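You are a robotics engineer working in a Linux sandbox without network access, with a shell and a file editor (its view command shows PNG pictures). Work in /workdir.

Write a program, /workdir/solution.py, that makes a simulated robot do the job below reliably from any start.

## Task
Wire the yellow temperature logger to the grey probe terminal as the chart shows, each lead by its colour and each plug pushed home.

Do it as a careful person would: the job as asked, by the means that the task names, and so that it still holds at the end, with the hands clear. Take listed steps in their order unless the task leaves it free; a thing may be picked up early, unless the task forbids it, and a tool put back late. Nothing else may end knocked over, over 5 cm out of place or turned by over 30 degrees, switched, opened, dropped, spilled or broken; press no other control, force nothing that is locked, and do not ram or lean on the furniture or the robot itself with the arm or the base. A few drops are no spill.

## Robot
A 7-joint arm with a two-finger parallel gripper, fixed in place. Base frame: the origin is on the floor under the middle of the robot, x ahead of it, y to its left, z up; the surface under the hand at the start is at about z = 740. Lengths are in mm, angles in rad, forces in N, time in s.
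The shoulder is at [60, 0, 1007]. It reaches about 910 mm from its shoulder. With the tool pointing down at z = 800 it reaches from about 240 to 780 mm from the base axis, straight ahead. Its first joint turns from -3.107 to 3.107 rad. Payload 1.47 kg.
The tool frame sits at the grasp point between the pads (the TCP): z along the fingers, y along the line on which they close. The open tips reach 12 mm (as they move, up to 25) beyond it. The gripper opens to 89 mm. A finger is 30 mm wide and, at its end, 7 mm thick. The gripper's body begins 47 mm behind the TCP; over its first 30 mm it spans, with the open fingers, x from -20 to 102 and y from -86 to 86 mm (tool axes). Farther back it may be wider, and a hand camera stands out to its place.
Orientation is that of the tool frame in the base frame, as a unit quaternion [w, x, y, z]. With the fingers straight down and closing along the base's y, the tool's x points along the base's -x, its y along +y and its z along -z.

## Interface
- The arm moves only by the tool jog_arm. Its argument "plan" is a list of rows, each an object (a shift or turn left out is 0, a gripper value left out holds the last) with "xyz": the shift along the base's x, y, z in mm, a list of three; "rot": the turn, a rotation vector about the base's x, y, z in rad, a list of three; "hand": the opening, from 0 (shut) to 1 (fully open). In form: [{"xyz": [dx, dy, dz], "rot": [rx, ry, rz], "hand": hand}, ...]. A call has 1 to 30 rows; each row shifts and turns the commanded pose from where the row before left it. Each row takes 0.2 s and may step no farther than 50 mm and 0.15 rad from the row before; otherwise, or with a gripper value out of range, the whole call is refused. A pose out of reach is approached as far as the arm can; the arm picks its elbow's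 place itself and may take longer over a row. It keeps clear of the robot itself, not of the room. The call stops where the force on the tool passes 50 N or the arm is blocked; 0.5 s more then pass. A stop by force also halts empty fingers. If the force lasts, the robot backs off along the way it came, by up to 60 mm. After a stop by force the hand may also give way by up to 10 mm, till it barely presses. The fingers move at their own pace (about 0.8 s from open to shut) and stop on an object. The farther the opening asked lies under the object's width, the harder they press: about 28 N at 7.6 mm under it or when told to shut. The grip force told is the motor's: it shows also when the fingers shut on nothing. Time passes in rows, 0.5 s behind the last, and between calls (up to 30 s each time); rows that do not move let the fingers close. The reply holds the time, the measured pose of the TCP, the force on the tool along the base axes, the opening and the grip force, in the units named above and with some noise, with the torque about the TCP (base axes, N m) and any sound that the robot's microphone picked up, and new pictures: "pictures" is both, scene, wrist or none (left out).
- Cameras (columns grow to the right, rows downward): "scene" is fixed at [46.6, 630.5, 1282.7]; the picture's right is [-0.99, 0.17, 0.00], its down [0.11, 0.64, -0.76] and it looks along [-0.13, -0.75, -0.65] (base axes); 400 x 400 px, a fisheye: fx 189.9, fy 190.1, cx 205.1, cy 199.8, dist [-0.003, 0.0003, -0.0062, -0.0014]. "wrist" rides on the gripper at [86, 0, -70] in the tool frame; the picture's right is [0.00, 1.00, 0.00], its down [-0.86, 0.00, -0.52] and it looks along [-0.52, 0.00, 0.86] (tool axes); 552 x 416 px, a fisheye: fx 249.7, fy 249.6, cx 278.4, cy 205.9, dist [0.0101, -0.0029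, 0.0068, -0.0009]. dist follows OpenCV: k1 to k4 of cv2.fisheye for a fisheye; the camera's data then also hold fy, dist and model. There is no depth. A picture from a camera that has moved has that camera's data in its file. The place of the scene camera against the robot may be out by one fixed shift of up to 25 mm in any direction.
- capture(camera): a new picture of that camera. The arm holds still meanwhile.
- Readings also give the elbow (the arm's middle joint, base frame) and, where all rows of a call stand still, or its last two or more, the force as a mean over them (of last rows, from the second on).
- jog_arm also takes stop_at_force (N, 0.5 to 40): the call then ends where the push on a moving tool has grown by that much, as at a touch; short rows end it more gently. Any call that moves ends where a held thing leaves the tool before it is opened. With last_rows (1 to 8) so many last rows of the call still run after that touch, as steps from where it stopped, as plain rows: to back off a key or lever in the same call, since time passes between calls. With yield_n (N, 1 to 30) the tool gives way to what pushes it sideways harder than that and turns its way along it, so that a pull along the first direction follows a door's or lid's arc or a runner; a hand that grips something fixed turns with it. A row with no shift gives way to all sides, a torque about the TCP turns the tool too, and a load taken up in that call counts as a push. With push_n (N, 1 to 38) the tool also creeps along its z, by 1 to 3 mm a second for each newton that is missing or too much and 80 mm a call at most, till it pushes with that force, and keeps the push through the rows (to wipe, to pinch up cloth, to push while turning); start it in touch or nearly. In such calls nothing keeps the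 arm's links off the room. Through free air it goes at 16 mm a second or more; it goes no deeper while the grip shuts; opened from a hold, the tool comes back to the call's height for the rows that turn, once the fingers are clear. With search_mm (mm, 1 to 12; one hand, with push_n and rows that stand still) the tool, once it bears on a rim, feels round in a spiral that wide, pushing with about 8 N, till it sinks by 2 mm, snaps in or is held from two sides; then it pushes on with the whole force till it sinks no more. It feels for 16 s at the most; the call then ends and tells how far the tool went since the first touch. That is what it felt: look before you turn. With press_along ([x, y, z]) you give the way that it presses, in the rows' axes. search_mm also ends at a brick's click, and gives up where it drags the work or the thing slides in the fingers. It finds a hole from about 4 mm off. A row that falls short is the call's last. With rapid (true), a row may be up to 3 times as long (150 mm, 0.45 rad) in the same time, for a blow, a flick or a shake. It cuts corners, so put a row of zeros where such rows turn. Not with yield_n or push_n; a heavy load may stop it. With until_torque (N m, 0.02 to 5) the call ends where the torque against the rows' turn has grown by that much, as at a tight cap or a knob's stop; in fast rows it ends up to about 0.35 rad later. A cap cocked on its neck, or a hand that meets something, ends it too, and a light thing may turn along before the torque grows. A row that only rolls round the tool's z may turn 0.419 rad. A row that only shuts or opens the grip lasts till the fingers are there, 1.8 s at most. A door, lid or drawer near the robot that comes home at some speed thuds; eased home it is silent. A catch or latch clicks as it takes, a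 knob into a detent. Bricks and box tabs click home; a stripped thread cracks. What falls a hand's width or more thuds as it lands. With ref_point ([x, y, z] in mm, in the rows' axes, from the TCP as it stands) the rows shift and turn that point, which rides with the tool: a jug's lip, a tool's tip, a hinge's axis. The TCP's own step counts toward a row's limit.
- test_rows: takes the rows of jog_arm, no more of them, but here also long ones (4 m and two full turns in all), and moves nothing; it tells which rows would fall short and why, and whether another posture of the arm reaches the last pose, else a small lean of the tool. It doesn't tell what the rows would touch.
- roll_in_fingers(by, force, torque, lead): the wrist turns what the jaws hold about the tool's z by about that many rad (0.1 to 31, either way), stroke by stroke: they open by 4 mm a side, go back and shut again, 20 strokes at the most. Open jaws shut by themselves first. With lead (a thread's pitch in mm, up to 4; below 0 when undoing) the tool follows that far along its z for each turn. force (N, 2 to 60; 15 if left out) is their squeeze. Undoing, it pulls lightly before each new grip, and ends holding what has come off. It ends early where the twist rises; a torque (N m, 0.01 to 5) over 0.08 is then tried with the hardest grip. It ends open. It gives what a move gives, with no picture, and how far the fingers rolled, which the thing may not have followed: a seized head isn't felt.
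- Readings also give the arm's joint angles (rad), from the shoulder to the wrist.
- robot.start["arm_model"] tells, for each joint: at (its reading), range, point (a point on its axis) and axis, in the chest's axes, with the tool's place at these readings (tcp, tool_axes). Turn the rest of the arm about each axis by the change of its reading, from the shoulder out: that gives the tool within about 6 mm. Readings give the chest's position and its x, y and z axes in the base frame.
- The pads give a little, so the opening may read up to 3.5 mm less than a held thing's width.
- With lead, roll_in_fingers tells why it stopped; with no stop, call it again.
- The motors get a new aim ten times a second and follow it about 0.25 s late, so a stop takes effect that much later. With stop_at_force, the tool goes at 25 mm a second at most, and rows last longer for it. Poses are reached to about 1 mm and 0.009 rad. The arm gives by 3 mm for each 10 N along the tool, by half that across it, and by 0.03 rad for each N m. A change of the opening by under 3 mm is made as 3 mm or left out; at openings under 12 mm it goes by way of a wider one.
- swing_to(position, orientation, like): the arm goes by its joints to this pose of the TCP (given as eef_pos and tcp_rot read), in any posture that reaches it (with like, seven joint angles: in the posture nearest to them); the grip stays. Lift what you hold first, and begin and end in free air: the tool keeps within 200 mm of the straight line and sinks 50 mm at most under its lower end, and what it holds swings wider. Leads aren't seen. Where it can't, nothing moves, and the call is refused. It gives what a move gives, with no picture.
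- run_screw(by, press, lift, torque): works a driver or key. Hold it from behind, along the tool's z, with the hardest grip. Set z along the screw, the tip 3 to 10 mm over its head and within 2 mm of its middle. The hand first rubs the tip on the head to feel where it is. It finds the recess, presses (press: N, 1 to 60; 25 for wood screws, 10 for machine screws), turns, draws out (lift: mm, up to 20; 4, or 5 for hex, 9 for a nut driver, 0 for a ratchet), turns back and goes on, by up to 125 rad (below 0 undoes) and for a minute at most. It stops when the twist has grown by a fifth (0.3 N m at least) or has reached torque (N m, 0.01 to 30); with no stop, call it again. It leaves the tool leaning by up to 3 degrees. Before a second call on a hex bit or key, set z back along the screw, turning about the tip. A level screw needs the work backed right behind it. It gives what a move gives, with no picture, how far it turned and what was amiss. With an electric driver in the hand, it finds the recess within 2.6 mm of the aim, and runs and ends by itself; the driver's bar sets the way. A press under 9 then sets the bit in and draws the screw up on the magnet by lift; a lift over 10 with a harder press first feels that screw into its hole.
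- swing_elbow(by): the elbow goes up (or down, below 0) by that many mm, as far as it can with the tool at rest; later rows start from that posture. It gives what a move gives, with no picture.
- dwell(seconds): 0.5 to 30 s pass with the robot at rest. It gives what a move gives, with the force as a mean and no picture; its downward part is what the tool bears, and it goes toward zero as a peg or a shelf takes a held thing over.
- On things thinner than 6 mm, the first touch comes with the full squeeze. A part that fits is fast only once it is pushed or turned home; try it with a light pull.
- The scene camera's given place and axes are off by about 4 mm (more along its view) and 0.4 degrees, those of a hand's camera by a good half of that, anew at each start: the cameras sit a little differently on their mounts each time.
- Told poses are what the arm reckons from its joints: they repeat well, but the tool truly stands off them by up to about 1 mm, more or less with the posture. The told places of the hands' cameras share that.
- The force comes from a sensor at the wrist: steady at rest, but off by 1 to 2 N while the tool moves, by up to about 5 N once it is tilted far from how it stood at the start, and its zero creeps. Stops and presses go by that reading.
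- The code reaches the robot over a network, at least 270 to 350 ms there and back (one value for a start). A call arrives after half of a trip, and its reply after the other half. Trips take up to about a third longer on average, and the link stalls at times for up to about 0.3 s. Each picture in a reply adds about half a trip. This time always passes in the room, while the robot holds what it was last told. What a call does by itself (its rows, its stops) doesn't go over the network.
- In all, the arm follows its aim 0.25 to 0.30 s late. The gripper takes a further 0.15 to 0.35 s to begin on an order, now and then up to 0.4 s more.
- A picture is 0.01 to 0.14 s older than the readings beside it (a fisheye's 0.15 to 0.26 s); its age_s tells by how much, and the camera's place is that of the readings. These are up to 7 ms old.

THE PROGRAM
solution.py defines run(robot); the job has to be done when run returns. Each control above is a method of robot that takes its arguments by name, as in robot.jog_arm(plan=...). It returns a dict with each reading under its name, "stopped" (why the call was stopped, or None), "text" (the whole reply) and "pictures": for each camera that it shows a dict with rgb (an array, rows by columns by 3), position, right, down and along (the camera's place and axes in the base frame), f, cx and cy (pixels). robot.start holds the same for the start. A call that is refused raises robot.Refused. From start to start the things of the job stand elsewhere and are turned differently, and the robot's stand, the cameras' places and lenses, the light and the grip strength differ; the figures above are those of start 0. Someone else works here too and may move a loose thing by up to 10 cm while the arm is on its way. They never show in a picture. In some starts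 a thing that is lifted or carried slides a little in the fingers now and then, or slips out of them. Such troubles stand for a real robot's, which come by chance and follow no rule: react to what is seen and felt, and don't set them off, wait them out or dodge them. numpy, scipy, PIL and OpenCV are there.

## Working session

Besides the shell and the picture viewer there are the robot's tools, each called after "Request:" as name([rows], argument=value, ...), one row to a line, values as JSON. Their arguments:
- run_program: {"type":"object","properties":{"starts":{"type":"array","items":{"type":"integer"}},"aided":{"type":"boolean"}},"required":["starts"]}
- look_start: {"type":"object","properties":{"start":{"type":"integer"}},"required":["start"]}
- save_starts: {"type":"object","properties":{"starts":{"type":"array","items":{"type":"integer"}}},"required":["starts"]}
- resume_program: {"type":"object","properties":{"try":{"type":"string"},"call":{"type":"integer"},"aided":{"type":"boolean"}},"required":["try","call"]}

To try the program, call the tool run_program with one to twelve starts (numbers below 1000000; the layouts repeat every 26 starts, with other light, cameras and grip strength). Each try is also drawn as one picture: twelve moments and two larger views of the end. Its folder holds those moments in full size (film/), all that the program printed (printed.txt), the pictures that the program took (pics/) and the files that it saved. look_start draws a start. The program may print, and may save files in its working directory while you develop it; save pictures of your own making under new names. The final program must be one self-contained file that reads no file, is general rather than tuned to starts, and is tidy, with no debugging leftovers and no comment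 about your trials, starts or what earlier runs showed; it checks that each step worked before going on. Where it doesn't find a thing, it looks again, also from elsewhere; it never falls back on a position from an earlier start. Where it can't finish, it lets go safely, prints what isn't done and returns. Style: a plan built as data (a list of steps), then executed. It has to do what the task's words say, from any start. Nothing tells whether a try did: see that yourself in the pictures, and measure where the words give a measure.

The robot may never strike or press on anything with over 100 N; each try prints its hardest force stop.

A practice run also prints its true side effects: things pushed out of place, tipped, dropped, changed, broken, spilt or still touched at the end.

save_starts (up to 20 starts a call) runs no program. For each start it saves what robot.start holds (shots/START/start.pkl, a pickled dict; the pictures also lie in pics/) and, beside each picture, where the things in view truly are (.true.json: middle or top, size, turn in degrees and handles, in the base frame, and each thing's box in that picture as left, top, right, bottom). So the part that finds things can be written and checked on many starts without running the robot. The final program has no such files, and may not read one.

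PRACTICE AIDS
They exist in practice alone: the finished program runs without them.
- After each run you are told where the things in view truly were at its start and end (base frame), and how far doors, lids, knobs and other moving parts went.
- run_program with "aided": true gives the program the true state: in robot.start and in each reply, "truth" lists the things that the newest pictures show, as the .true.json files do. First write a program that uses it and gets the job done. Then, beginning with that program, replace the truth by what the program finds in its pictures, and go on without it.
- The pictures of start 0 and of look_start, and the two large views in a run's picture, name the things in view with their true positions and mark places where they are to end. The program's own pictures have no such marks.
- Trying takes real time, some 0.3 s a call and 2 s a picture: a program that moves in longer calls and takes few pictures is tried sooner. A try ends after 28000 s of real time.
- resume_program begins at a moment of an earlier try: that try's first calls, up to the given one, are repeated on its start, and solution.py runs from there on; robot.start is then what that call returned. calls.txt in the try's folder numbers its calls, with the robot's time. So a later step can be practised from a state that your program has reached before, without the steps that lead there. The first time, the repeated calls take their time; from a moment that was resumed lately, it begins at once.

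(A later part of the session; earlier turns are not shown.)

```bash
cd /workdir && ls && wc -l src/*.py && cat src/00_head.py src/10_view.py src/20_boxes.py
```

```text
__pycache__
ba.pkl
build.py
core.py
dbg.py
dev.py
ds.py
ed.py
ex.py
exp.py
lg.sh
mm.py
mont.py
pics
pr.sh
rl.py
runs
shots
sm.py
solution.py
src
src_old1
start0
t1.py
t10.py
t11.py
t12.py
t13.py
t14.py
t15.py
t16.py
t17.py
t18.py
t2.py
t3.py
t4.py
t5.py
t6.py
t7.py
t8.py
t9.py
tl.py
v
v1.py
v2.py
   62 src/00_head.py
   74 src/10_view.py
  137 src/20_boxes.py
   80 src/25_chart.py
  127 src/30_arm.py
  209 src/40_table.py
  174 src/50_grasp.py
  317 src/60_job.py
 1180 total
"""Wire the temperature logger to the probe terminal as the chart shows.

Lengths are in mm, angles in rad. A pose is [x, y, z, yaw, pitch, roll]: yaw is the heading of the
hand's camera side, pitch leans the fingers toward that side, roll leans them to the left of it.
"""
import itertools
from dataclasses import dataclass, field

import cv2
import numpy as np
from scipy import ndimage
from scipy.optimize import least_squares, linear_sum_assignment
from scipy.spatial.distance import cdist
from scipy.spatial.transform import Rotation

UP = np.array([0.0, 0.0, 1.0])
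SHOULDER = np.array([60.0, 0.0, 1007.0])
FULL_OPENING = 89.0
FINGER_TIP, FINGER_HALF_WIDTH = 25.2, 15.0
ROUGH_TABLE_Z = 740.0

# Nominal sizes of the parts; the true ones differ by a few percent.
SOCKET_PITCH = 40.0
SOCKET_HEIGHT = 45.0
BOX_HEIGHT, BOX_DEPTH, BOX_END = 94.0, 78.0, 30.0
PLUG_RADIUS, PLUG_BODY, PIN, BOOT = 7.25, 28.0, 13.5, 9.5
CORD_RADIUS = 2.3

# The named colours, as they look beside a wooden top whose red and green average WOOD.
PALETTE = {"blue": (75, 108, 175), "white": (220, 215, 210), "green": (82, 155, 92),
           "red": (185, 68, 62), "orange": (225, 125, 55), "black": (66, 64, 64)}
WOOD = 132.0
COLOURS = list(PALETTE)


class Trouble(Exception):
    """A step did not work."""


def heading(yaw):
    return np.array([np.cos(yaw), np.sin(yaw), 0.0])


def wrap(angle):
    return (angle + np.pi) % (2 * np.pi) - np.pi


def bearing(point):
    return np.arctan2(point[1] - SHOULDER[1], point[0] - SHOULDER[0])


def radius(point):
    return np.hypot(point[0] - SHOULDER[0], point[1] - SHOULDER[1])


def blur(image, sigma):
    return cv2.GaussianBlur(image, (0, 0), sigma)


def disc(size):
    return cv2.getStructuringElement(cv2.MORPH_ELLIPSE, (2 * size + 1, 2 * size + 1))


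# ---------------------------------------------------------------- camera

class View:
    """A fisheye picture with its geometry. `mount` corrects the told pose (shift, turn)."""

    def __init__(self, picture, mount=np.zeros(6)):
        self.picture = picture
        self.rgb = np.asarray(picture["rgb"], np.float32)
        self.focal = np.array([picture["f"], picture.get("fy", picture["f"])])
        self.centre = np.array([picture["cx"], picture["cy"]])
        self.dist = np.asarray(picture.get("dist", np.zeros(4)), float)
        u, _, vt = np.linalg.svd(np.array([picture["right"], picture["down"], picture["along"]], float))
        self.told_axes = u @ vt
        self.remount(mount)

    def remount(self, mount):
        self.position = np.asarray(self.picture["position"], float) + mount[:3] @ self.told_axes
        self.axes = Rotation.from_rotvec(mount[3:]).as_matrix() @ self.told_axes

    def _stretch(self, angle):
        a, k = angle * angle, self.dist
        return 1 + a * (k[0] + a * (k[1] + a * (k[2] + a * k[3])))

    def project(self, points):
        q = (np.asarray(points, float) - self.position) @ self.axes.T
        off_axis = np.hypot(q[..., 0], q[..., 1]) + 1e-9
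        angle = np.minimum(np.arctan2(off_axis, q[..., 2]), 1.5)
        return self.centre + self.focal * q[..., :2] * (angle * self._stretch(angle) / off_axis)[..., None]

    def ray(self, pixel):
        flat = (np.asarray(pixel, float) - self.centre) / self.focal
        length = angle = np.linalg.norm(flat) + 1e-9
        for _ in range(6):
            angle = length / self._stretch(angle)
        return np.append(np.sin(angle) * flat / length, np.cos(angle)) @ self.axes

    def at_height(self, pixel, z):
        ray = self.ray(pixel)
        return self.position + ray * (z - self.position[2]) / min(ray[2], -1e-3)

    def sample(self, points, image=None):
        pixels = self.project(points).astype(np.float32)
        return cv2.remap(self.rgb if image is None else image, pixels[..., 0], pixels[..., 1], cv2.INTER_LINEAR)

    def unhidden(self, solids):
        """Mask of the pixels inside the lens circle that show none of the convex solids."""
        mask = np.zeros(self.rgb.shape[:2], np.uint8)
        cv2.circle(mask, self.centre.round().astype(int), int(1.05 * self.focal[0]), 1, -1)
        for points in solids:
            cv2.fillConvexPoly(mask, cv2.convexHull(self.project(points).round().astype(np.int32)), 0)
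        return cv2.erode(mask, disc(2)).astype(np.float32)


def block(low, high, count=4):
    """Points that fill a box."""
    return np.array(list(itertools.product(*np.linspace(low, high, count).T)))


def grid(origin, along, down, columns, rows):
    """Points origin + column * along + row * down, as an array rows x columns x 3."""
    return origin + np.asarray(columns)[None, :, None] * along + np.asarray(rows)[:, None, None] * down


def peak(scores):
    """Sub-pixel (column, row) and height of the highest score."""
    row, column = np.unravel_index(np.argmax(scores), scores.shape)
    place = []
    for line, i in ((scores[row], column), (scores[:, column], row)):
        if 0 < i < len(line) - 1:
            i = i + 0.5 * (line[i - 1] - line[i + 1]) / min(line[i - 1] - 2 * line[i] + line[i + 1], -1e-9)
        place.append(i)
    return np.array(place, float), float(scores[row, column])


# ---------------------------------------------------------------- boxes and sockets

@dataclass
class Box:
    """A row of six sockets: its middle, the heading into the box and the spacing."""
    middle: np.ndarray
    yaw: float
    pitch: float

    @property
    def inward(self):
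        return heading(self.yaw)

    @property
    def right(self):
        return heading(self.yaw - np.pi / 2)

    @property
    def scale(self):
        return self.pitch / SOCKET_PITCH

    def socket(self, index):
        return self.middle + (index - 2.5) * self.pitch * self.right

    def local(self, points):
        """Coordinates to the right of, in front of and above the middle of the row."""
        return (np.asarray(points) - self.middle) @ np.array([self.right, -self.inward, UP]).T

    def world(self, right, front, above=0.0):
        return self.middle + right * self.right - front * self.inward + above * UP

    @property
    def bounds(self):
        half = 2.5 * self.pitch + BOX_END
        return np.array([[-half, -BOX_DEPTH, -SOCKET_HEIGHT], [half, 0.0, BOX_HEIGHT - SOCKET_HEIGHT]])

    def solids(self):
        """The housing, in short slices so that each looks convex through the fisheye."""
        low, high = self.bounds
        edges = np.linspace(low[0], high[0], 7)
        axes = np.array([self.right, -self.inward, UP])
        return [self.middle + block([a, *low[1:]], [b, *high[1:]], 2) @ axes for a, b in zip(edges, edges[1:])]

    def clearance(self, points):
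        """Distance of the points from the housing."""
        low, high = self.bounds
        local = self.local(points)
        return np.linalg.norm(np.maximum(np.maximum(low - local, local - high), 0), axis=-1)


def yellowness(rgb):
    lifted = rgb + 10
    return (lifted[..., :2].min(axis=-1) - lifted[..., 2]) / lifted[..., :2].max(axis=-1)


def spot_logger(view):
    """Rough place of the most yellow thing within reach, or None."""
    scores = blur(yellowness(blur(view.rgb, 1.2)), 4)
    pixel, score = peak(scores)
    place = view.at_height(pixel, ROUGH_TABLE_Z + SOCKET_HEIGHT)
    return place if score > 0.42 and 300 < radius(place) < 1000 else None


def find_socket_row(view, near, yellow):
    """The best row of six evenly spaced bright discs around `near`, on a yellow or a plain face."""
    steps = np.arange(-260.0, 261.0)
    points = grid(near, heading(0), heading(np.pi / 2), steps, steps)
    flat = view.sample(points)
    blue = cv2.morphologyEx(blur(flat[..., 2], 0.8), cv2.MORPH_CLOSE, disc(4))
    around = blur(blue, 8)
    discs = (blur(blue, 3.5) - around) / (around + 20)
    soft = blur(discs, 3)
    spots = np.argwhere((soft == ndimage.maximum_filter(soft, 13)) & (soft > 0.02))
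    first, last = np.nonzero(np.triu(np.abs(cdist(spots, spots) / (5 * SOCKET_PITCH) - 1) < 0.18))
    rows, columns = np.linspace(spots[first], spots[last], 11).round().astype(int).T
    combs = discs[rows, columns]
    scores = np.sort(combs[:, ::2])[:, :2].mean(axis=1) - combs[:, 1::2].max(axis=1)
    scores *= (np.median(yellowness(blur(flat, 4))[rows, columns][:, 1::2], axis=1) > 0.3) == yellow
    if scores.max(initial=0) < (0.25 if yellow else 0.04):
        return None
    best = points[rows, columns][np.argmax(scores), [0, -1]]
    middle, span = best.mean(axis=0), best[1] - best[0]
    yaw = np.arctan2(span[0], -span[1])
    if heading(yaw) @ (middle - view.position) < 0:
        yaw = wrap(yaw + np.pi)
    return Box(middle, yaw, np.linalg.norm(span) / 5)


def sight_socket(view, box, index, window):
    """Pixel of an empty socket within `window` of where the box has it, or None."""
    step = 0.4
    half = np.arange(-27, 28) * step
    distance = np.hypot(half[None], half[:, None]) / box.scale
    template = np.select([distance < 2.3, distance < 7.8, distance < 9.3], [0.0, 1.0, 0.0], 0.3).astype(np.float32)
    sight = box.socket(index) - view.position
    grain = 0.9 * np.linalg.norm(sight) / view.focal[0] / step
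    facing = sight @ box.inward / np.linalg.norm(sight)
    if facing < 0.25:
        return None
    template = cv2.GaussianBlur(template, (0, 0), sigmaX=grain, sigmaY=grain / facing)
    reach = int(window / step)
    steps = np.arange(-27 - reach, 28 + reach) * step
    patch = view.sample(grid(box.socket(index), box.right, -UP, steps, steps))
    scores = cv2.matchTemplate(patch[..., 1:].mean(axis=2), template, cv2.TM_CCOEFF_NORMED)
    place, score = peak(scores)
    if score < 0.7 or np.abs(place - reach).max() >= reach - 1:
        return None
    right, down = (place - reach) * step
    return view.project(box.socket(index) + right * box.right - down * UP)


def adjust(boxes, sightings):
    """Fit the boxes and the camera's mount to sightings (view, box name, socket index, pixel)."""
    names = list(boxes)
    views = list({id(s[0]): s[0] for s in sightings}.values())
    spread = np.array([2.5] * 3 + [0.005] * 3)

    def apply(values):
        for view in views:
            view.remount(values[:6] * spread)
        for name, part in zip(names, values[6:].reshape(-1, 5)):
            boxes[name] = Box(part[:3].copy(), part[3], part[4])

    def misfit(values):
        apply(values)
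        errors = np.array([view.project(boxes[name].socket(index)) - pixel for view, name, index, pixel in sightings])
        priors = [[(box.middle[2] - ROUGH_TABLE_Z - SOCKET_HEIGHT) / 10, (box.pitch - SOCKET_PITCH) / 1.5]
                  for box in boxes.values()]
        return np.concatenate([errors.ravel() / 0.8, values[:6], np.ravel(priors)])

    first = np.concatenate([np.zeros(6)] + [[*boxes[n].middle, boxes[n].yaw, boxes[n].pitch] for n in names])
    fit = least_squares(misfit, first, loss="soft_l1", x_scale="jac")
    errors = misfit(fit.x)[:2 * len(sightings)] * 0.8
    return fit.x[:6] * spread, float(np.sqrt(np.mean(errors ** 2)))
```

```bash
cd /workdir && cat src/25_chart.py src/30_arm.py
```

```text
# ---------------------------------------------------------------- chart

ROW_PITCH, BAR_WIDTH, BAR_HEIGHT = 32.5, 178, 22


def ink(rgb, size):
    """How much darker than the paper around it each pixel is."""
    darkest = blur(rgb.min(axis=2), 0.5)
    paper = blur(cv2.morphologyEx(darkest, cv2.MORPH_CLOSE, np.ones((size, size), np.uint8)), 3)
    return np.clip(1 - darkest / (paper + 1), 0, 1)


def heaviest_run(profile, least, gap):
    """The stretch of a profile that holds the most, bridging gaps where it falls under `least`."""
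    marked = np.nonzero(profile > least)[0]
    run = max(np.split(marked, np.nonzero(np.diff(marked) > gap)[0] + 1), key=lambda run: profile[run].sum())
    if len(run) < 4:
        raise Trouble("a word cannot be made out")
    return slice(run[0], run[-1] + 1)


def word_shape(patch):
    """A word cut to its outline and brought to a common size and contrast."""
    strong = patch > 0.5 * np.percentile(patch, 98)
    rows = heaviest_run(strong.sum(axis=1), 0.15 * strong.sum(axis=1).max(), 1)
    columns = heaviest_run(strong[rows].sum(axis=0), 1, 0.6 * (rows.stop - rows.start))
    shape = blur(cv2.resize(patch[rows, columns], (96, 16)), 1.5)
    return (shape - shape.mean()) / shape.std()


def read_chart(view, logger, terminal):
    """The colour and the word's shape in each row of the chart that leans behind the boxes."""
    rows = np.arange(round(6 * ROW_PITCH))
    comb = np.zeros((len(rows), BAR_WIDTH + 24), np.float32)
    comb[np.abs(rows % ROW_PITCH - ROW_PITCH / 2) < BAR_HEIGHT / 2, 12:-12] = 1
    middle = (logger.middle + terminal.middle) / 2 + 100 * UP
    tries = []
    for behind, turn in itertools.product(range(130, 251, 10), np.linspace(-0.15, 0.15, 7)):
        up_slope = np.cos(0.55) * UP + np.sin(0.55) * heading(logger.yaw + turn)
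        flat = view.sample(grid(middle + behind * logger.inward, heading(logger.yaw + turn - np.pi / 2), -up_slope,
                                np.arange(-280, 380), np.arange(-200, 180)))
        scores = cv2.matchTemplate(ink(flat, 31), comb, cv2.TM_CCOEFF_NORMED)[:, :-170]
        tries.append((*peak(scores), flat))
    place, score, flat = max(tries, key=lambda attempt: attempt[1])
    if score < 0.5:
        raise Trouble("the chart is not in view")
    left, top = place.round().astype(int) + [12, 0]
    tones, words = [], []
    for row in range(6):
        line = round(top + (row + 0.5) * ROW_PITCH)
        paper = np.percentile(flat[line - 10:line + 10, left + BAR_WIDTH + 5:left + BAR_WIDTH + 100], 85, axis=(0, 1))
        tones.append(np.median(flat[line - 5:line + 6, left + 8:left + 30], axis=(0, 1)) / paper)
        words.append(word_shape(ink(flat, 15)[line - 14:line + 15, left + BAR_WIDTH + 9:left + BAR_WIDTH + 163]))
    named = np.array(list(PALETTE.values())) / PALETTE["white"]
    return [COLOURS[i] for i in linear_sum_assignment(cdist(tones, named))[1]], words, score


def read_labels(view, box):
    """The shapes of the words on the box's top, one over each socket."""
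    step = 0.4
    flat = view.sample(grid(box.world(0, 0, BOX_HEIGHT - SOCKET_HEIGHT - 2), box.right, box.inward,
                            np.arange(-4 * box.pitch, 4 * box.pitch, step), np.arange(42, -12, -step)))
    words = ink(flat, 15)
    middle, pitch = words.shape[1] // 2, box.pitch / step
    strokes = np.abs(np.diff(words[:, round(pitch):-round(pitch)])).mean(axis=1)
    line = 40 + np.argmax(blur(strokes, 4)[40:-40])
    written = blur(words[line - 8:line + 9].max(axis=0), 2.5).ravel()
    combs = [(middle + shift + np.arange(-3, 4) * pitch * stretch).astype(int)
             for shift in range(-20, 21) for stretch in np.linspace(0.92, 1.08, 41)]
    cuts = min(combs, key=lambda comb: written[comb].sum())
    return [word_shape(words[line - 18:line + 19, a:b]) for a, b in zip(cuts, cuts[1:])]


def match_words(words, labels):
    """For each word of the chart the socket whose label reads the same."""
    likeness = np.array([[np.mean(word * label) for label in labels] for word in words])
    rows, sockets = linear_sum_assignment(-likeness)
    return sockets, likeness


# ---------------------------------------------------------------- arm

def attitude(pose):
    return Rotation.from_euler("ZYX", [pose[3], -pose[4], pose[5] + np.pi])


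def leaning(position, yaw, lean, toward):
    """A pose whose fingers lean toward a heading."""
    turn = Rotation.from_rotvec(lean * heading(toward - np.pi / 2)) * Rotation.from_euler("z", yaw)
    new_yaw, pitch, roll = turn.as_euler("ZYX")
    return np.array([*position, yaw + wrap(new_yaw - yaw), -pitch, roll])


def shifted(pose, shift):
    return pose + np.append(shift, np.zeros(3))


def spare_reach(pose):
    """How much farther the arm could stretch."""
    upper_arm, forearm, wrist_offset, hand = 297.7, 351.2, 76.0, 247.0
    axis = attitude(pose).apply(UP)
    flange = pose[:3] - hand * axis - SHOULDER
    across = flange - (flange @ axis) * axis
    return upper_arm + forearm - np.linalg.norm(flange - wrist_offset * across / np.linalg.norm(across))


def hand_solids(pose, opening):
    """Fingers, links and palm as blocks of points."""
    half = opening / 2
    tip = FINGER_TIP - 13 * max(0.0, (opening - 30) / 59) ** 2
    links = [block([-15, half, tip - top], [15, half + width, tip - bottom])
             for bottom, top, width in ((0, 16, 7), (15, 45, 15), (42, 62, 28), (62, 85, 46))]
    solids = [link * [1, side, 1] for link in links for side in (1, -1)] + [block([-20, -55, -80], [24, 55, -47])]
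    return [pose[:3] + attitude(pose).apply(solid) for solid in solids]


def camera_solid(pose):
    return pose[:3] + attitude(pose).apply(block([24, -30, -90], [102, 30, -50], 6))


def reachable(pose):
    return spare_reach(pose) > 13 and radius(pose) > 240 and abs(pose[3] - bearing(pose)) < 2.85


def fingertips_at(place, yaw, pitch, ahead, below):
    """The pose with the fingertips' front corner ahead of a place and their lowest corner below it."""
    along = ahead - FINGER_TIP * np.sin(pitch) - FINGER_HALF_WIDTH * np.cos(pitch)
    height = FINGER_TIP * np.cos(pitch) + FINGER_HALF_WIDTH * np.sin(pitch) - below
    position = place + along * heading(yaw) + height * UP
    return np.array([*position, bearing(position) + wrap(yaw - bearing(position)), pitch, 0.0])


class Arm:
    """Moves the tool to poses, always starting from the last reading."""

    def __init__(self, robot):
        self.robot = robot
        self.mount = np.zeros(6)
        self.sounds = ""
        self.pose = np.zeros(6)
        self.pose[3] = bearing(robot.start["eef_pos"]) - robot.start["joint angles"][6]
        self.note(robot.start)

    def note(self, reply, yaw_near=None):
        turn = Rotation.from_quat(np.roll(reply["tcp_rot"], -1)) * Rotation.from_euler("x", np.pi)
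        yaw, pitch, roll = turn.as_euler("ZYX")
        near = self.pose[3] if yaw_near is None else yaw_near
        self.pose = np.array([*reply["eef_pos"], near + wrap(yaw - near), -pitch, roll])
        self.reply = reply
        self.sounds += str(reply.get("heard", ""))
        return reply

    @property
    def opening(self):
        return self.reply["grip_width"]

    @property
    def force(self):
        return np.array(self.reply.get("mean force", self.reply["wrist_force"]))

    def jog(self, rows, yaw_near=None, **options):
        return self.note(self.robot.jog_arm(plan=rows, **options), yaw_near)

    def move(self, *poses, step=40.0, turn=0.14, opening=None, **options):
        """Go through the poses. Returns False where a stop ended the move."""
        path = [self.pose]
        for pose in poses:
            change = pose - path[-1]
            count = max(np.linalg.norm(change[:3]) / step, np.abs(change[3:]).sum() / turn, 1)
            path += list(np.linspace(path[-1], pose, int(np.ceil(count)) + 1)[1:])
        rows = [{"xyz": (b - a)[:3].tolist(), "rot": (attitude(b) * attitude(a).inv()).as_rotvec().tolist()}
                for a, b in zip(path, path[1:])]
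        if opening is not None:
            rows[0]["hand"] = opening / FULL_OPENING
        for first in range(0, len(rows), 20):
            part = rows[first:first + 20]
            if self.jog(part + [{}], path[first + len(part) // 2][3], **options)["stopped"]:
                return False
        return True

    def go(self, *poses, **options):
        """Go through poses in free air."""
        if not self.move(*poses, **options) or np.linalg.norm(self.pose[:3] - poses[-1][:3]) > 20:
            raise Trouble(f"the arm did not get to {np.round(poses[-1][:3])}: {self.reply['stopped']}")

    def swing(self, pose):
        """Go to a pose in free air by the joints, ending with the elbow up."""
        upright = [bearing(pose), 0.1, 0.0, 2.0, 0.0, 0.8, bearing(pose) - pose[3]]
        try:
            self.note(self.robot.swing_to(position=pose[:3].tolist(), like=upright,
                                          orientation=np.roll(attitude(pose).as_quat(), 1).tolist()), pose[3])
        except self.robot.Refused:
            self.go(pose)
        if self.reply["stopped"]:
            raise Trouble(f"the arm did not get to {np.round(pose[:3])}: {self.reply['stopped']}")

    def grip(self, opening):
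        self.jog([{"hand": opening / FULL_OPENING}, {}, {}])

    def look(self):
        return View(self.robot.capture(camera="wrist")["pictures"]["wrist"], self.mount)

    def push(self, direction, distance, force):
        """Go straight on until the push has grown to a force. Returns whether it did."""
        rows = min(int(np.ceil(distance)), 30)
        return bool(self.jog([{"xyz": (direction * distance / rows).tolist()}] * rows, stop_at_force=force)["stopped"])
```

```bash
cd /workdir && cat src/40_table.py
```

```text
# ---------------------------------------------------------------- leads on the table

SHADED = 0.82


def opponents(channels, lightness):
    """Red against green, green against blue, and lightness with the given weight."""
    return channels @ np.float32([[1, 0, lightness], [-1, 1, lightness], [0, -1, 0]])


def dot(a, b):
    return np.einsum("...i,...i", a, b)


def separate_colours(rgb, seen):
    """Each pixel's share of each lead colour, and whether it shows the bare table top."""
    rgb = blur(rgb, 0.6) + 8
    usual = np.median(rgb[seen], axis=0)
    bare = seen & (np.linalg.norm(opponents(np.log(rgb / usual), 0.12), axis=-1) < 0.16)
    for _ in range(2):
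        weight = cv2.erode(bare.astype(np.float32), disc(1))[..., None]
        ground = (blur(rgb * weight, 8) + 1e-3 * usual) / (blur(weight, 8)[..., None] + 1e-3)
        change = opponents(np.log(rgb / ground), 0.3)
        bare = seen & (np.linalg.norm(change, axis=-1) < 0.13)
    drift = opponents(blur(rgb / ground - 1, 1.0), 0.5)
    shares, fits = [], []
    for nominal in PALETTE.values():
        ratio = (np.float32(nominal) + 8) * ground[..., :2].mean(axis=-1, keepdims=True) / (WOOD + 8) / ground
        pure, way = opponents(np.log(ratio), 0.3), opponents(SHADED * ratio - 1, 0.5)
        share = dot(change, pure) / dot(pure, pure)
        purity = np.clip(cv2.dilate(share, disc(3)) / 0.7, 0, 1)
        shares.append(share)
        fits.append(purity * (dot(drift, way) / np.sqrt(dot(way, way)) + blur(share, 1.0) * np.sqrt(dot(pure, pure))))
    winners = np.array(fits) == np.max(fits, axis=0)
    share = (np.array(shares) * winners).sum(axis=0)
    level = np.clip(cv2.dilate(blur(share, 1.0), disc(3)), 0.65, 1.1)
    share = np.clip(2 * share / level - 0.5, 0, 1) * seen
    return share * winners, seen & (share < 0.4)


@dataclass
class Plug:
    """A plug that lies on the table: the middle of its body, where its pin points, and its cord."""
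    colour: str
    place: np.ndarray
    yaw: float
    score: float
    cord: np.ndarray = None


def zone(along, across):
    return np.array(list(itertools.product(along, across)), float)


BODY_ZONE = zone(np.linspace(-11, 13, 7), [-5, -2, 2, 5])
BOOT_ZONE = zone([-15, -18, -21], [-1.5, 1.5])
SIDE_ZONES = [zone(np.linspace(-11, 13, 5), [9.5 * side]) for side in (1, -1)]
SHOULDER_ZONE = zone([-16, -19], [-7, 7])
FRONT_ZONE = zone([17.5, 20], [-6, -4, 4, 6])
BEYOND_ZONE = zone([32, 37, 42], [-2, 2])


def placed(zone_points, place, yaw):
    """A zone's points in the base frame, for one or many places and headings."""
    cos, sin = np.cos(yaw)[..., None], np.sin(yaw)[..., None]
    along, across = zone_points.T
    return np.asarray(place)[..., None, :2] + np.stack([along * cos - across * sin, along * sin + across * cos], -1)


class Table:
    """A map of the table top, a millimetre to the cell, painted from pictures."""
    LEFT, BACK, WIDTH, DEPTH = -420, -170, 1020, 570

    def __init__(self, frame, z):
        self.frame, self.z = frame, z
        self.shares = np.zeros((len(COLOURS), self.DEPTH, self.WIDTH), np.float32)
        self.bare = np.zeros((self.DEPTH, self.WIDTH), np.float32)
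        self.painted = np.zeros(self.bare.shape, bool)
        self.open_top = np.zeros(self.bare.shape, np.uint8)
        self.taken = np.zeros_like(self.bare)
        self.forget()

    def forget(self):
        """Let newer pictures paint over everything."""
        self.seen_from = np.full(self.bare.shape, np.inf)

    def point(self, right, front, height=0.0):
        return np.append(self.frame.world(right, front)[:2], self.z + height)

    def paint(self, view, solids):
        right, front = self.frame.local(view.position)[:2].astype(int) - [self.LEFT, self.BACK]
        window = np.s_[max(front - 320, 0):front + 320, max(right - 320, 0):right + 320]
        points = grid(self.point(self.LEFT, self.BACK, PLUG_RADIUS - 1), self.frame.right, -self.frame.inward,
                      np.arange(self.WIDTH)[window[1]], np.arange(self.DEPTH)[window[0]])
        offset = points - view.position
        slant = np.linalg.norm(offset[..., :2], axis=-1) / -offset[..., 2]
        seen = (view.sample(points, view.unhidden(solids)) > 0.99) & (slant < 1.5)
        shares, bare = separate_colours(view.sample(points), seen)
        coarseness = np.linalg.norm(offset, axis=-1) * (1 + slant ** 2)
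        better = seen & (coarseness < self.seen_from[window])
        self.seen_from[window][better] = coarseness[better]
        self.shares[(slice(None), *window)][:, better] = shares[:, better]
        self.bare[window][better] = bare[better]
        self.painted[window] |= better
        self.outline()

    def cells(self, points):
        """Row and column of points given by their x and y in the base frame."""
        axes = np.array([-self.frame.inward[:2], self.frame.right[:2]])
        return (points[..., :2] - self.frame.middle[:2]) @ axes.T - [self.BACK, self.LEFT]

    def read(self, layer, points):
        return ndimage.map_coordinates(layer, np.moveaxis(self.cells(points), -1, 0), order=1)

    def covers(self, point):
        """Whether a point is over the open top, well inside its edges."""
        return self.read(self.open_top, placed(zone([-20, 20], [-20, 20]), point, np.array(0.0))).all()

    def room_without(self, plug=None):
        """Each cell's distance from the nearest thing, leaving out one plug and its cord."""
        free = cv2.medianBlur(self.bare.astype(np.uint8), 3)
        if plug is not None:
            line = np.vstack([(plug.place + 27 * heading(plug.yaw))[:2], plug.cord])
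            line = self.cells(line)[:, ::-1].round().astype(np.int32)
            cv2.polylines(free, [line], False, 1, 9)
            cv2.polylines(free, [line[:2]], False, 1, 19)
        return cv2.distanceTransform(free * self.open_top, cv2.DIST_L2, 3)

    def buried(self, plug):
        """How many points of a plug's cord lie under other leads."""
        own = self.shares[COLOURS.index(plug.colour)]
        return np.sum(self.read(self.shares.max(axis=0) - own, plug.cord) > 0.5)

    def outline(self):
        """Mark what is taken of the table top, and the top without the bulky things that stand on it."""
        bare = cv2.morphologyEx(self.bare.astype(np.uint8), cv2.MORPH_OPEN, disc(12))
        top = cv2.fillConvexPoly(np.zeros_like(bare), cv2.convexHull(cv2.findNonZero(bare)), 1)
        crowded = cv2.blur(((self.bare < 0.5) & self.painted).astype(np.float32), (45, 45)) > 0.7
        self.taken = (1 - self.bare) * cv2.erode(top, disc(3))
        self.open_top = cv2.erode(top, disc(3)) * (cv2.dilate(crowded * cv2.erode(top, disc(25)), disc(30)) == 0)

    def likeness(self, layer, place, yaw):
        """How much the colour layer looks like a plug at these places and headings."""
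        def mean(points):
            return self.read(layer, placed(points, place, yaw)).mean(axis=-1)

        sides = [mean(side) for side in SIDE_ZONES]
        return (mean(BODY_ZONE) + 0.35 * mean(BOOT_ZONE) - 0.3 * mean(SHOULDER_ZONE) - 0.45 * mean(FRONT_ZONE)
                - 0.15 * mean(BEYOND_ZONE) - 0.4 * np.minimum(*sides) - 0.15 * np.maximum(*sides))

    def trace(self, layer, plug):
        """The cord behind a plug as points 5 mm apart, as far as it can be followed."""
        paths = plug.place[None, None, :2] - np.array([14.0, 19.0, 24.0])[:, None] * heading(plug.yaw)[:2]
        yaws, scores = np.array([plug.yaw + np.pi]), np.zeros(1)
        turns = np.linspace(-0.45, 0.45, 9)
        best_score, best = 0.0, paths[0]
        for _ in range(50):
            new_yaws = (yaws[:, None] + turns).ravel()
            ends = np.repeat(paths[:, -1], len(turns), axis=0) + 5 * np.column_stack([np.cos(new_yaws), np.sin(new_yaws)])
            middle, left, right = self.read(layer, placed(zone([0], [0, 5, -5]), ends, new_yaws)).T
            gains = middle - 0.6 * np.minimum(left, right) - 0.4
            totals = (scores[:, None] - 3 * turns ** 2).ravel() + gains
            keep = np.argsort(-totals)[:40]
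            paths = np.concatenate([paths[keep // len(turns)], ends[keep, None]], axis=1)
            yaws, scores = new_yaws[keep], totals[keep]
            if scores[0] > best_score:
                best_score, best = scores[0], paths[0]
            elif scores[0] < best_score - 2.5:
                break
        return best

    def plugs(self, colour):
        """The plugs of a colour, the likeliest first."""
        own = self.shares[COLOURS.index(colour)]
        others = self.shares.max(axis=0) - own
        layer = blur(own + 0.55 * others, 0.8)
        covered = cv2.morphologyEx(own, cv2.MORPH_CLOSE, disc(4)) * cv2.dilate(others, disc(1))
        filled = blur(np.maximum(own, 0.85 * covered), 0.8)
        rows, columns = np.nonzero(((cv2.blur(filled, (9, 9)) > 0.75) * self.open_top)[::2, ::2])
        if not len(rows):
            return []
        places = np.array([self.point(self.LEFT + 2 * c, self.BACK + 2 * r, PLUG_RADIUS) for r, c in zip(rows, columns)])
        yaws = np.linspace(-np.pi, np.pi, 40, endpoint=False)
        scores = self.likeness(filled, places[:, None], yaws[None])
        found = []
        while scores.max() > 0.7 and len(found) < 6:
            index = np.argmax(scores.max(axis=1))
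            facing = [self.refine(filled, colour, places[index], yaws[np.argmax(scores[index])] + turn)
                      for turn in (0, np.pi)]
            for plug in facing:
                plug.cord = self.trace(layer, plug)
                plug.score += 0.03 * min(len(plug.cord) - 13, 0)
            plug = max(facing, key=lambda plug: plug.score)
            offset = (places - plug.place) @ np.array([heading(plug.yaw), heading(plug.yaw + np.pi / 2)]).T
            scores[(np.abs(offset) < [20, 10]).all(axis=1)] = 0
            scores[index] = 0
            found.append(plug)
        return sorted((plug for plug in found if plug.score > 0.85), key=lambda plug: -plug.score)

    def refine(self, layer, colour, place, yaw):
        for size in (1.5, 0.5):
            changes = block([-2, -2, -0.12], [2, 2, 0.12], 5) * size
            scores = self.likeness(layer, place[:2] + changes[:, :2], yaw + changes[:, 2])
            weights = np.exp((scores - scores.max()) / 0.01)
            change = weights @ changes / weights.sum()
            place, yaw = place + [*change[:2], 0], yaw + change[2]
        return Plug(colour, place, wrap(yaw), float(scores.max()))
```

```bash
cd /workdir && cat src/50_grasp.py
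```

```text
# ---------------------------------------------------------------- planning grasps

PITCHES = (0.0, 0.2, 0.38, 0.5)
GRIP_AHEAD, GRIP_BELOW = PLUG_BODY / 2 - 3, PLUG_RADIUS - 1.3
WORK_MARGIN = 190.0
CORD_REACH = 330.0
LITTLE_CLUTTER = 15.0


@dataclass
class End:
    """One end of a lead: the socket that is to take it, whether its plug is in it, and whether that snapped home."""
    colour: str
    box: str
    index: int
    plugged: bool = False
    home: bool = False

    def __str__(self):
        return f"the {self.colour} plug in socket {self.index + 1} of the {self.box}"


@dataclass
class Grasp:
    """A grasp of a plug for one end, or of its cord to drag the plug elsewhere."""
    pose: np.ndarray
    opening: float
    clutter: float
    plug: Plug
    cost: float = 0.0
    end: End = None
    drag_to: np.ndarray = None


class Scene:
    """What is known of the boxes, the wiring and the table, and where the hand fits among them."""

    def __init__(self):
        self.boxes, self.ends, self.table = {}, [], None

    def open_ends(self, colour=None):
        return [end for end in self.ends if not end.plugged and colour in (None, end.colour)]

    def socket(self, end):
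        return self.boxes[end.box].socket(end.index)

    def seat(self, end, pitch, gap):
        """The pose that holds a plug in line with its socket, its body a gap short of the face."""
        box = self.boxes[end.box]
        return fingertips_at(self.socket(end) - (gap + PLUG_BODY / 2) * box.inward, box.yaw, pitch, GRIP_AHEAD, GRIP_BELOW)

    def solids(self):
        """Both housings and the plugs that stand out of them."""
        solids = [solid for box in self.boxes.values() for solid in box.solids()]
        for end in self.ends:
            if end.plugged:
                box = self.boxes[end.box]
                solids.append(self.socket(end) + block([-9, 0, -9], [9, 40, 9], 2) @ [box.right, -box.inward, UP])
        return solids

    def overreach(self, points):
        """How far the points lie beyond the work area at the terminal's far end, where the table ends."""
        terminal = self.boxes["terminal"]
        return np.max((points - terminal.socket(5)) @ terminal.right) - WORK_MARGIN

    def admits(self, pose, opening):
        """Whether the hand can come straight down to a pose."""
        points = np.concatenate(hand_solids(pose, opening) + [camera_solid(pose)])
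        if not reachable(pose) or self.overreach(points) > 0:
            return False
        low = points[points[:, 2] < self.table.z + SOCKET_HEIGHT + 12]
        for end in self.ends:
            right, front, _ = self.boxes[end.box].local(low - self.socket(end) + self.boxes[end.box].middle).T
            if end.plugged and np.any((np.abs(right) < 11) & (front > 0) & (front < 50)):
                return False
        return all(box.clearance(points).min() > 3 for box in self.boxes.values())

    def straddle(self, place, yaw, ahead, half_width):
        """How to set the fingers down beside a thing: sideways shift, opening, and the area of clutter under them."""
        along = np.arange(ahead - 2 * FINGER_HALF_WIDTH - 1, ahead + 1.5)
        across = half_width + np.arange(2.5, 15.0)
        gaps, clutter = [], 0.0
        for side in (1, -1):
            taken = self.table.read(self.table.taken, placed(zone(along, side * across), place, np.array(yaw)))
            taken = taken.reshape(len(along), -1).sum(axis=0)
            gap = min((5.5, 4.5, 3.5, 2.5, 1.5), key=lambda gap: taken[across < half_width + gap + 9].sum() - gap)
            gaps.append(gap)
            clutter += taken[across < half_width + gap + 8].sum()
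        return (gaps[0] - gaps[1]) / 2 * heading(yaw + np.pi / 2), 2 * half_width + sum(gaps), clutter

    def free_plugs(self, colour):
        return self.table.plugs(colour)[:len(self.open_ends(colour))]

    def patience(self, plug, plugs):
        """How long a plug can wait: least where its lead is half wired, lies on top, or under where others will hang."""
        logger = self.boxes["logger"]
        right, front, _ = logger.local(plug.place)
        under_leads = -3 * logger.pitch < right < logger.local(self.boxes["terminal"].socket(5))[0] + 20
        return ((front if under_leads else 250) + 500 * max(1.2 - plug.score, 0)
                + 10 * sum(map(self.table.buried, plugs)) - 400 * (len(self.open_ends(plug.colour)) == 1))

    def plug_grasp(self, plug, end):
        """A grasp of the plug that also suits its socket, or None."""
        shift, opening, clutter = self.straddle(plug.place, plug.yaw, GRIP_AHEAD, PLUG_RADIUS)
        own = self.table.shares[COLOURS.index(plug.colour)]
        clutter += np.sum(self.table.read(self.table.shares.max(axis=0) - own,
                                          placed(zone(range(-12, 13), range(-5, 6)), plug.place, np.array(plug.yaw))))
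        for pitch in PITCHES:
            pose = fingertips_at(plug.place + shift, plug.yaw, pitch, GRIP_AHEAD, GRIP_BELOW)
            if reachable(self.seat(end, pitch, -3)) and self.admits(pose, opening):
                return Grasp(pose, opening, clutter, plug, 4 * clutter, end)
        return None

    def grasps(self, plugs):
        """The ways to get on with the loose plugs of one colour."""
        plugs = sorted(plugs, key=lambda plug: self.boxes["logger"].local(plug.place)[0])
        grasps = []
        for plug in plugs:
            ways = [grasp for end in self.open_ends(plug.colour) if (grasp := self.plug_grasp(plug, end))]
            for grasp, twin in itertools.product(ways, plugs):
                if twin is not plug:
                    grasp.cost += 2 * max(np.linalg.norm(twin.place - self.socket(grasp.end)) - CORD_REACH, 0)
                    grasp.cost += 200 * ((plug is plugs[0]) != (grasp.end.box == "logger"))
            if all(grasp.clutter > LITTLE_CLUTTER for grasp in ways):
                ways += self.cord_grasps(plug)
            patience = self.patience(plug, plugs)
            for grasp in ways:
                grasp.cost += patience
            grasps += ways
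        return grasps

    def cord_grasps(self, plug):
        """Ways to draw a plug by its cord to a roomier place: the best one for each place to grip."""
        room = self.table.room_without(plug)
        grasps = []
        for i in range(6, min(len(plug.cord) - 3, 36), 2):
            place, chord = np.append(plug.cord[i], self.table.z), plug.cord[i - 3] - plug.cord[i + 3]
            yaw = np.arctan2(chord[1], chord[0])
            shift, opening, clutter = self.straddle(place, yaw, FINGER_HALF_WIDTH, 5.0)
            poses = [fingertips_at(place + shift, yaw, pitch, FINGER_HALF_WIDTH, 0.0) for pitch in PITCHES[:2]]
            pose = next((pose for pose in poses if self.admits(pose, opening)), None)
            if pose is None:
                continue
            drags = []
            for turn, length in itertools.product(np.linspace(-1.2, 1.2, 7), (40, 70, 100, 140)):
                drag_to = shifted(pose, 20 * UP - length * heading(yaw + turn)) + [0, 0, 0, 0.7 * turn, 0, 0]
                trailing = plug.place.copy()
                for hand in np.linspace(place, place - length * heading(yaw + turn), 8):
                    trail = (trailing - hand) * [1, 1, 0]
                    trailing -= trail * max(1 - (5 * i + PLUG_BODY / 2) / np.linalg.norm(trail), 0)
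                after = fingertips_at(trailing, np.arctan2(trail[1], trail[0]), 0.2, GRIP_AHEAD, GRIP_BELOW)
                space = self.table.read(room, placed(zone([-16, -3, 10], [0]), trailing, np.array(after[3]))).min()
                drags.append((5 * max(32 - space, 0) + 0.15 * length + 8 * abs(turn), drag_to, after))
            for cost, drag_to, after in sorted(drags, key=lambda drag: drag[0]):
                if self.table.covers(drag_to) and self.admits(drag_to, 20) and self.admits(after, 40):
                    cost += 80 + 3 * clutter + 1.5 * i + 60 * pose[4]
                    grasps.append(Grasp(pose, opening, clutter, plug, cost, drag_to=drag_to))
                    break
        return grasps

    def resting_pose(self, grasp):
        """A pose that lays a held plug on a roomy spot between where it was and where it is to go."""
        table, yaw = self.table, self.table.frame.yaw
        spots = np.array([table.point(right, front, PLUG_RADIUS)
                          for right in range(-200, 450, 10) for front in range(120, 260, 10)])
        space = table.read(table.room_without(grasp.plug), placed(zone([-25, -3, 20], [0]), spots, np.array(yaw)))
        costs = 5 * np.maximum(35 - space.min(axis=1), 0) + 0.3 * np.linalg.norm(spots - grasp.plug.place, axis=1)
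        for end in self.ends:
            if end.plugged and end.colour == grasp.plug.colour:
                costs += 3 * np.maximum(np.linalg.norm(spots - self.socket(end), axis=1) - CORD_REACH, 0)
        poses = (fingertips_at(spot, yaw, grasp.pose[4], GRIP_AHEAD, GRIP_BELOW) for spot in spots[np.argsort(costs)])
        return next((pose for pose in poses if self.admits(pose, 30)), grasp.pose)
```

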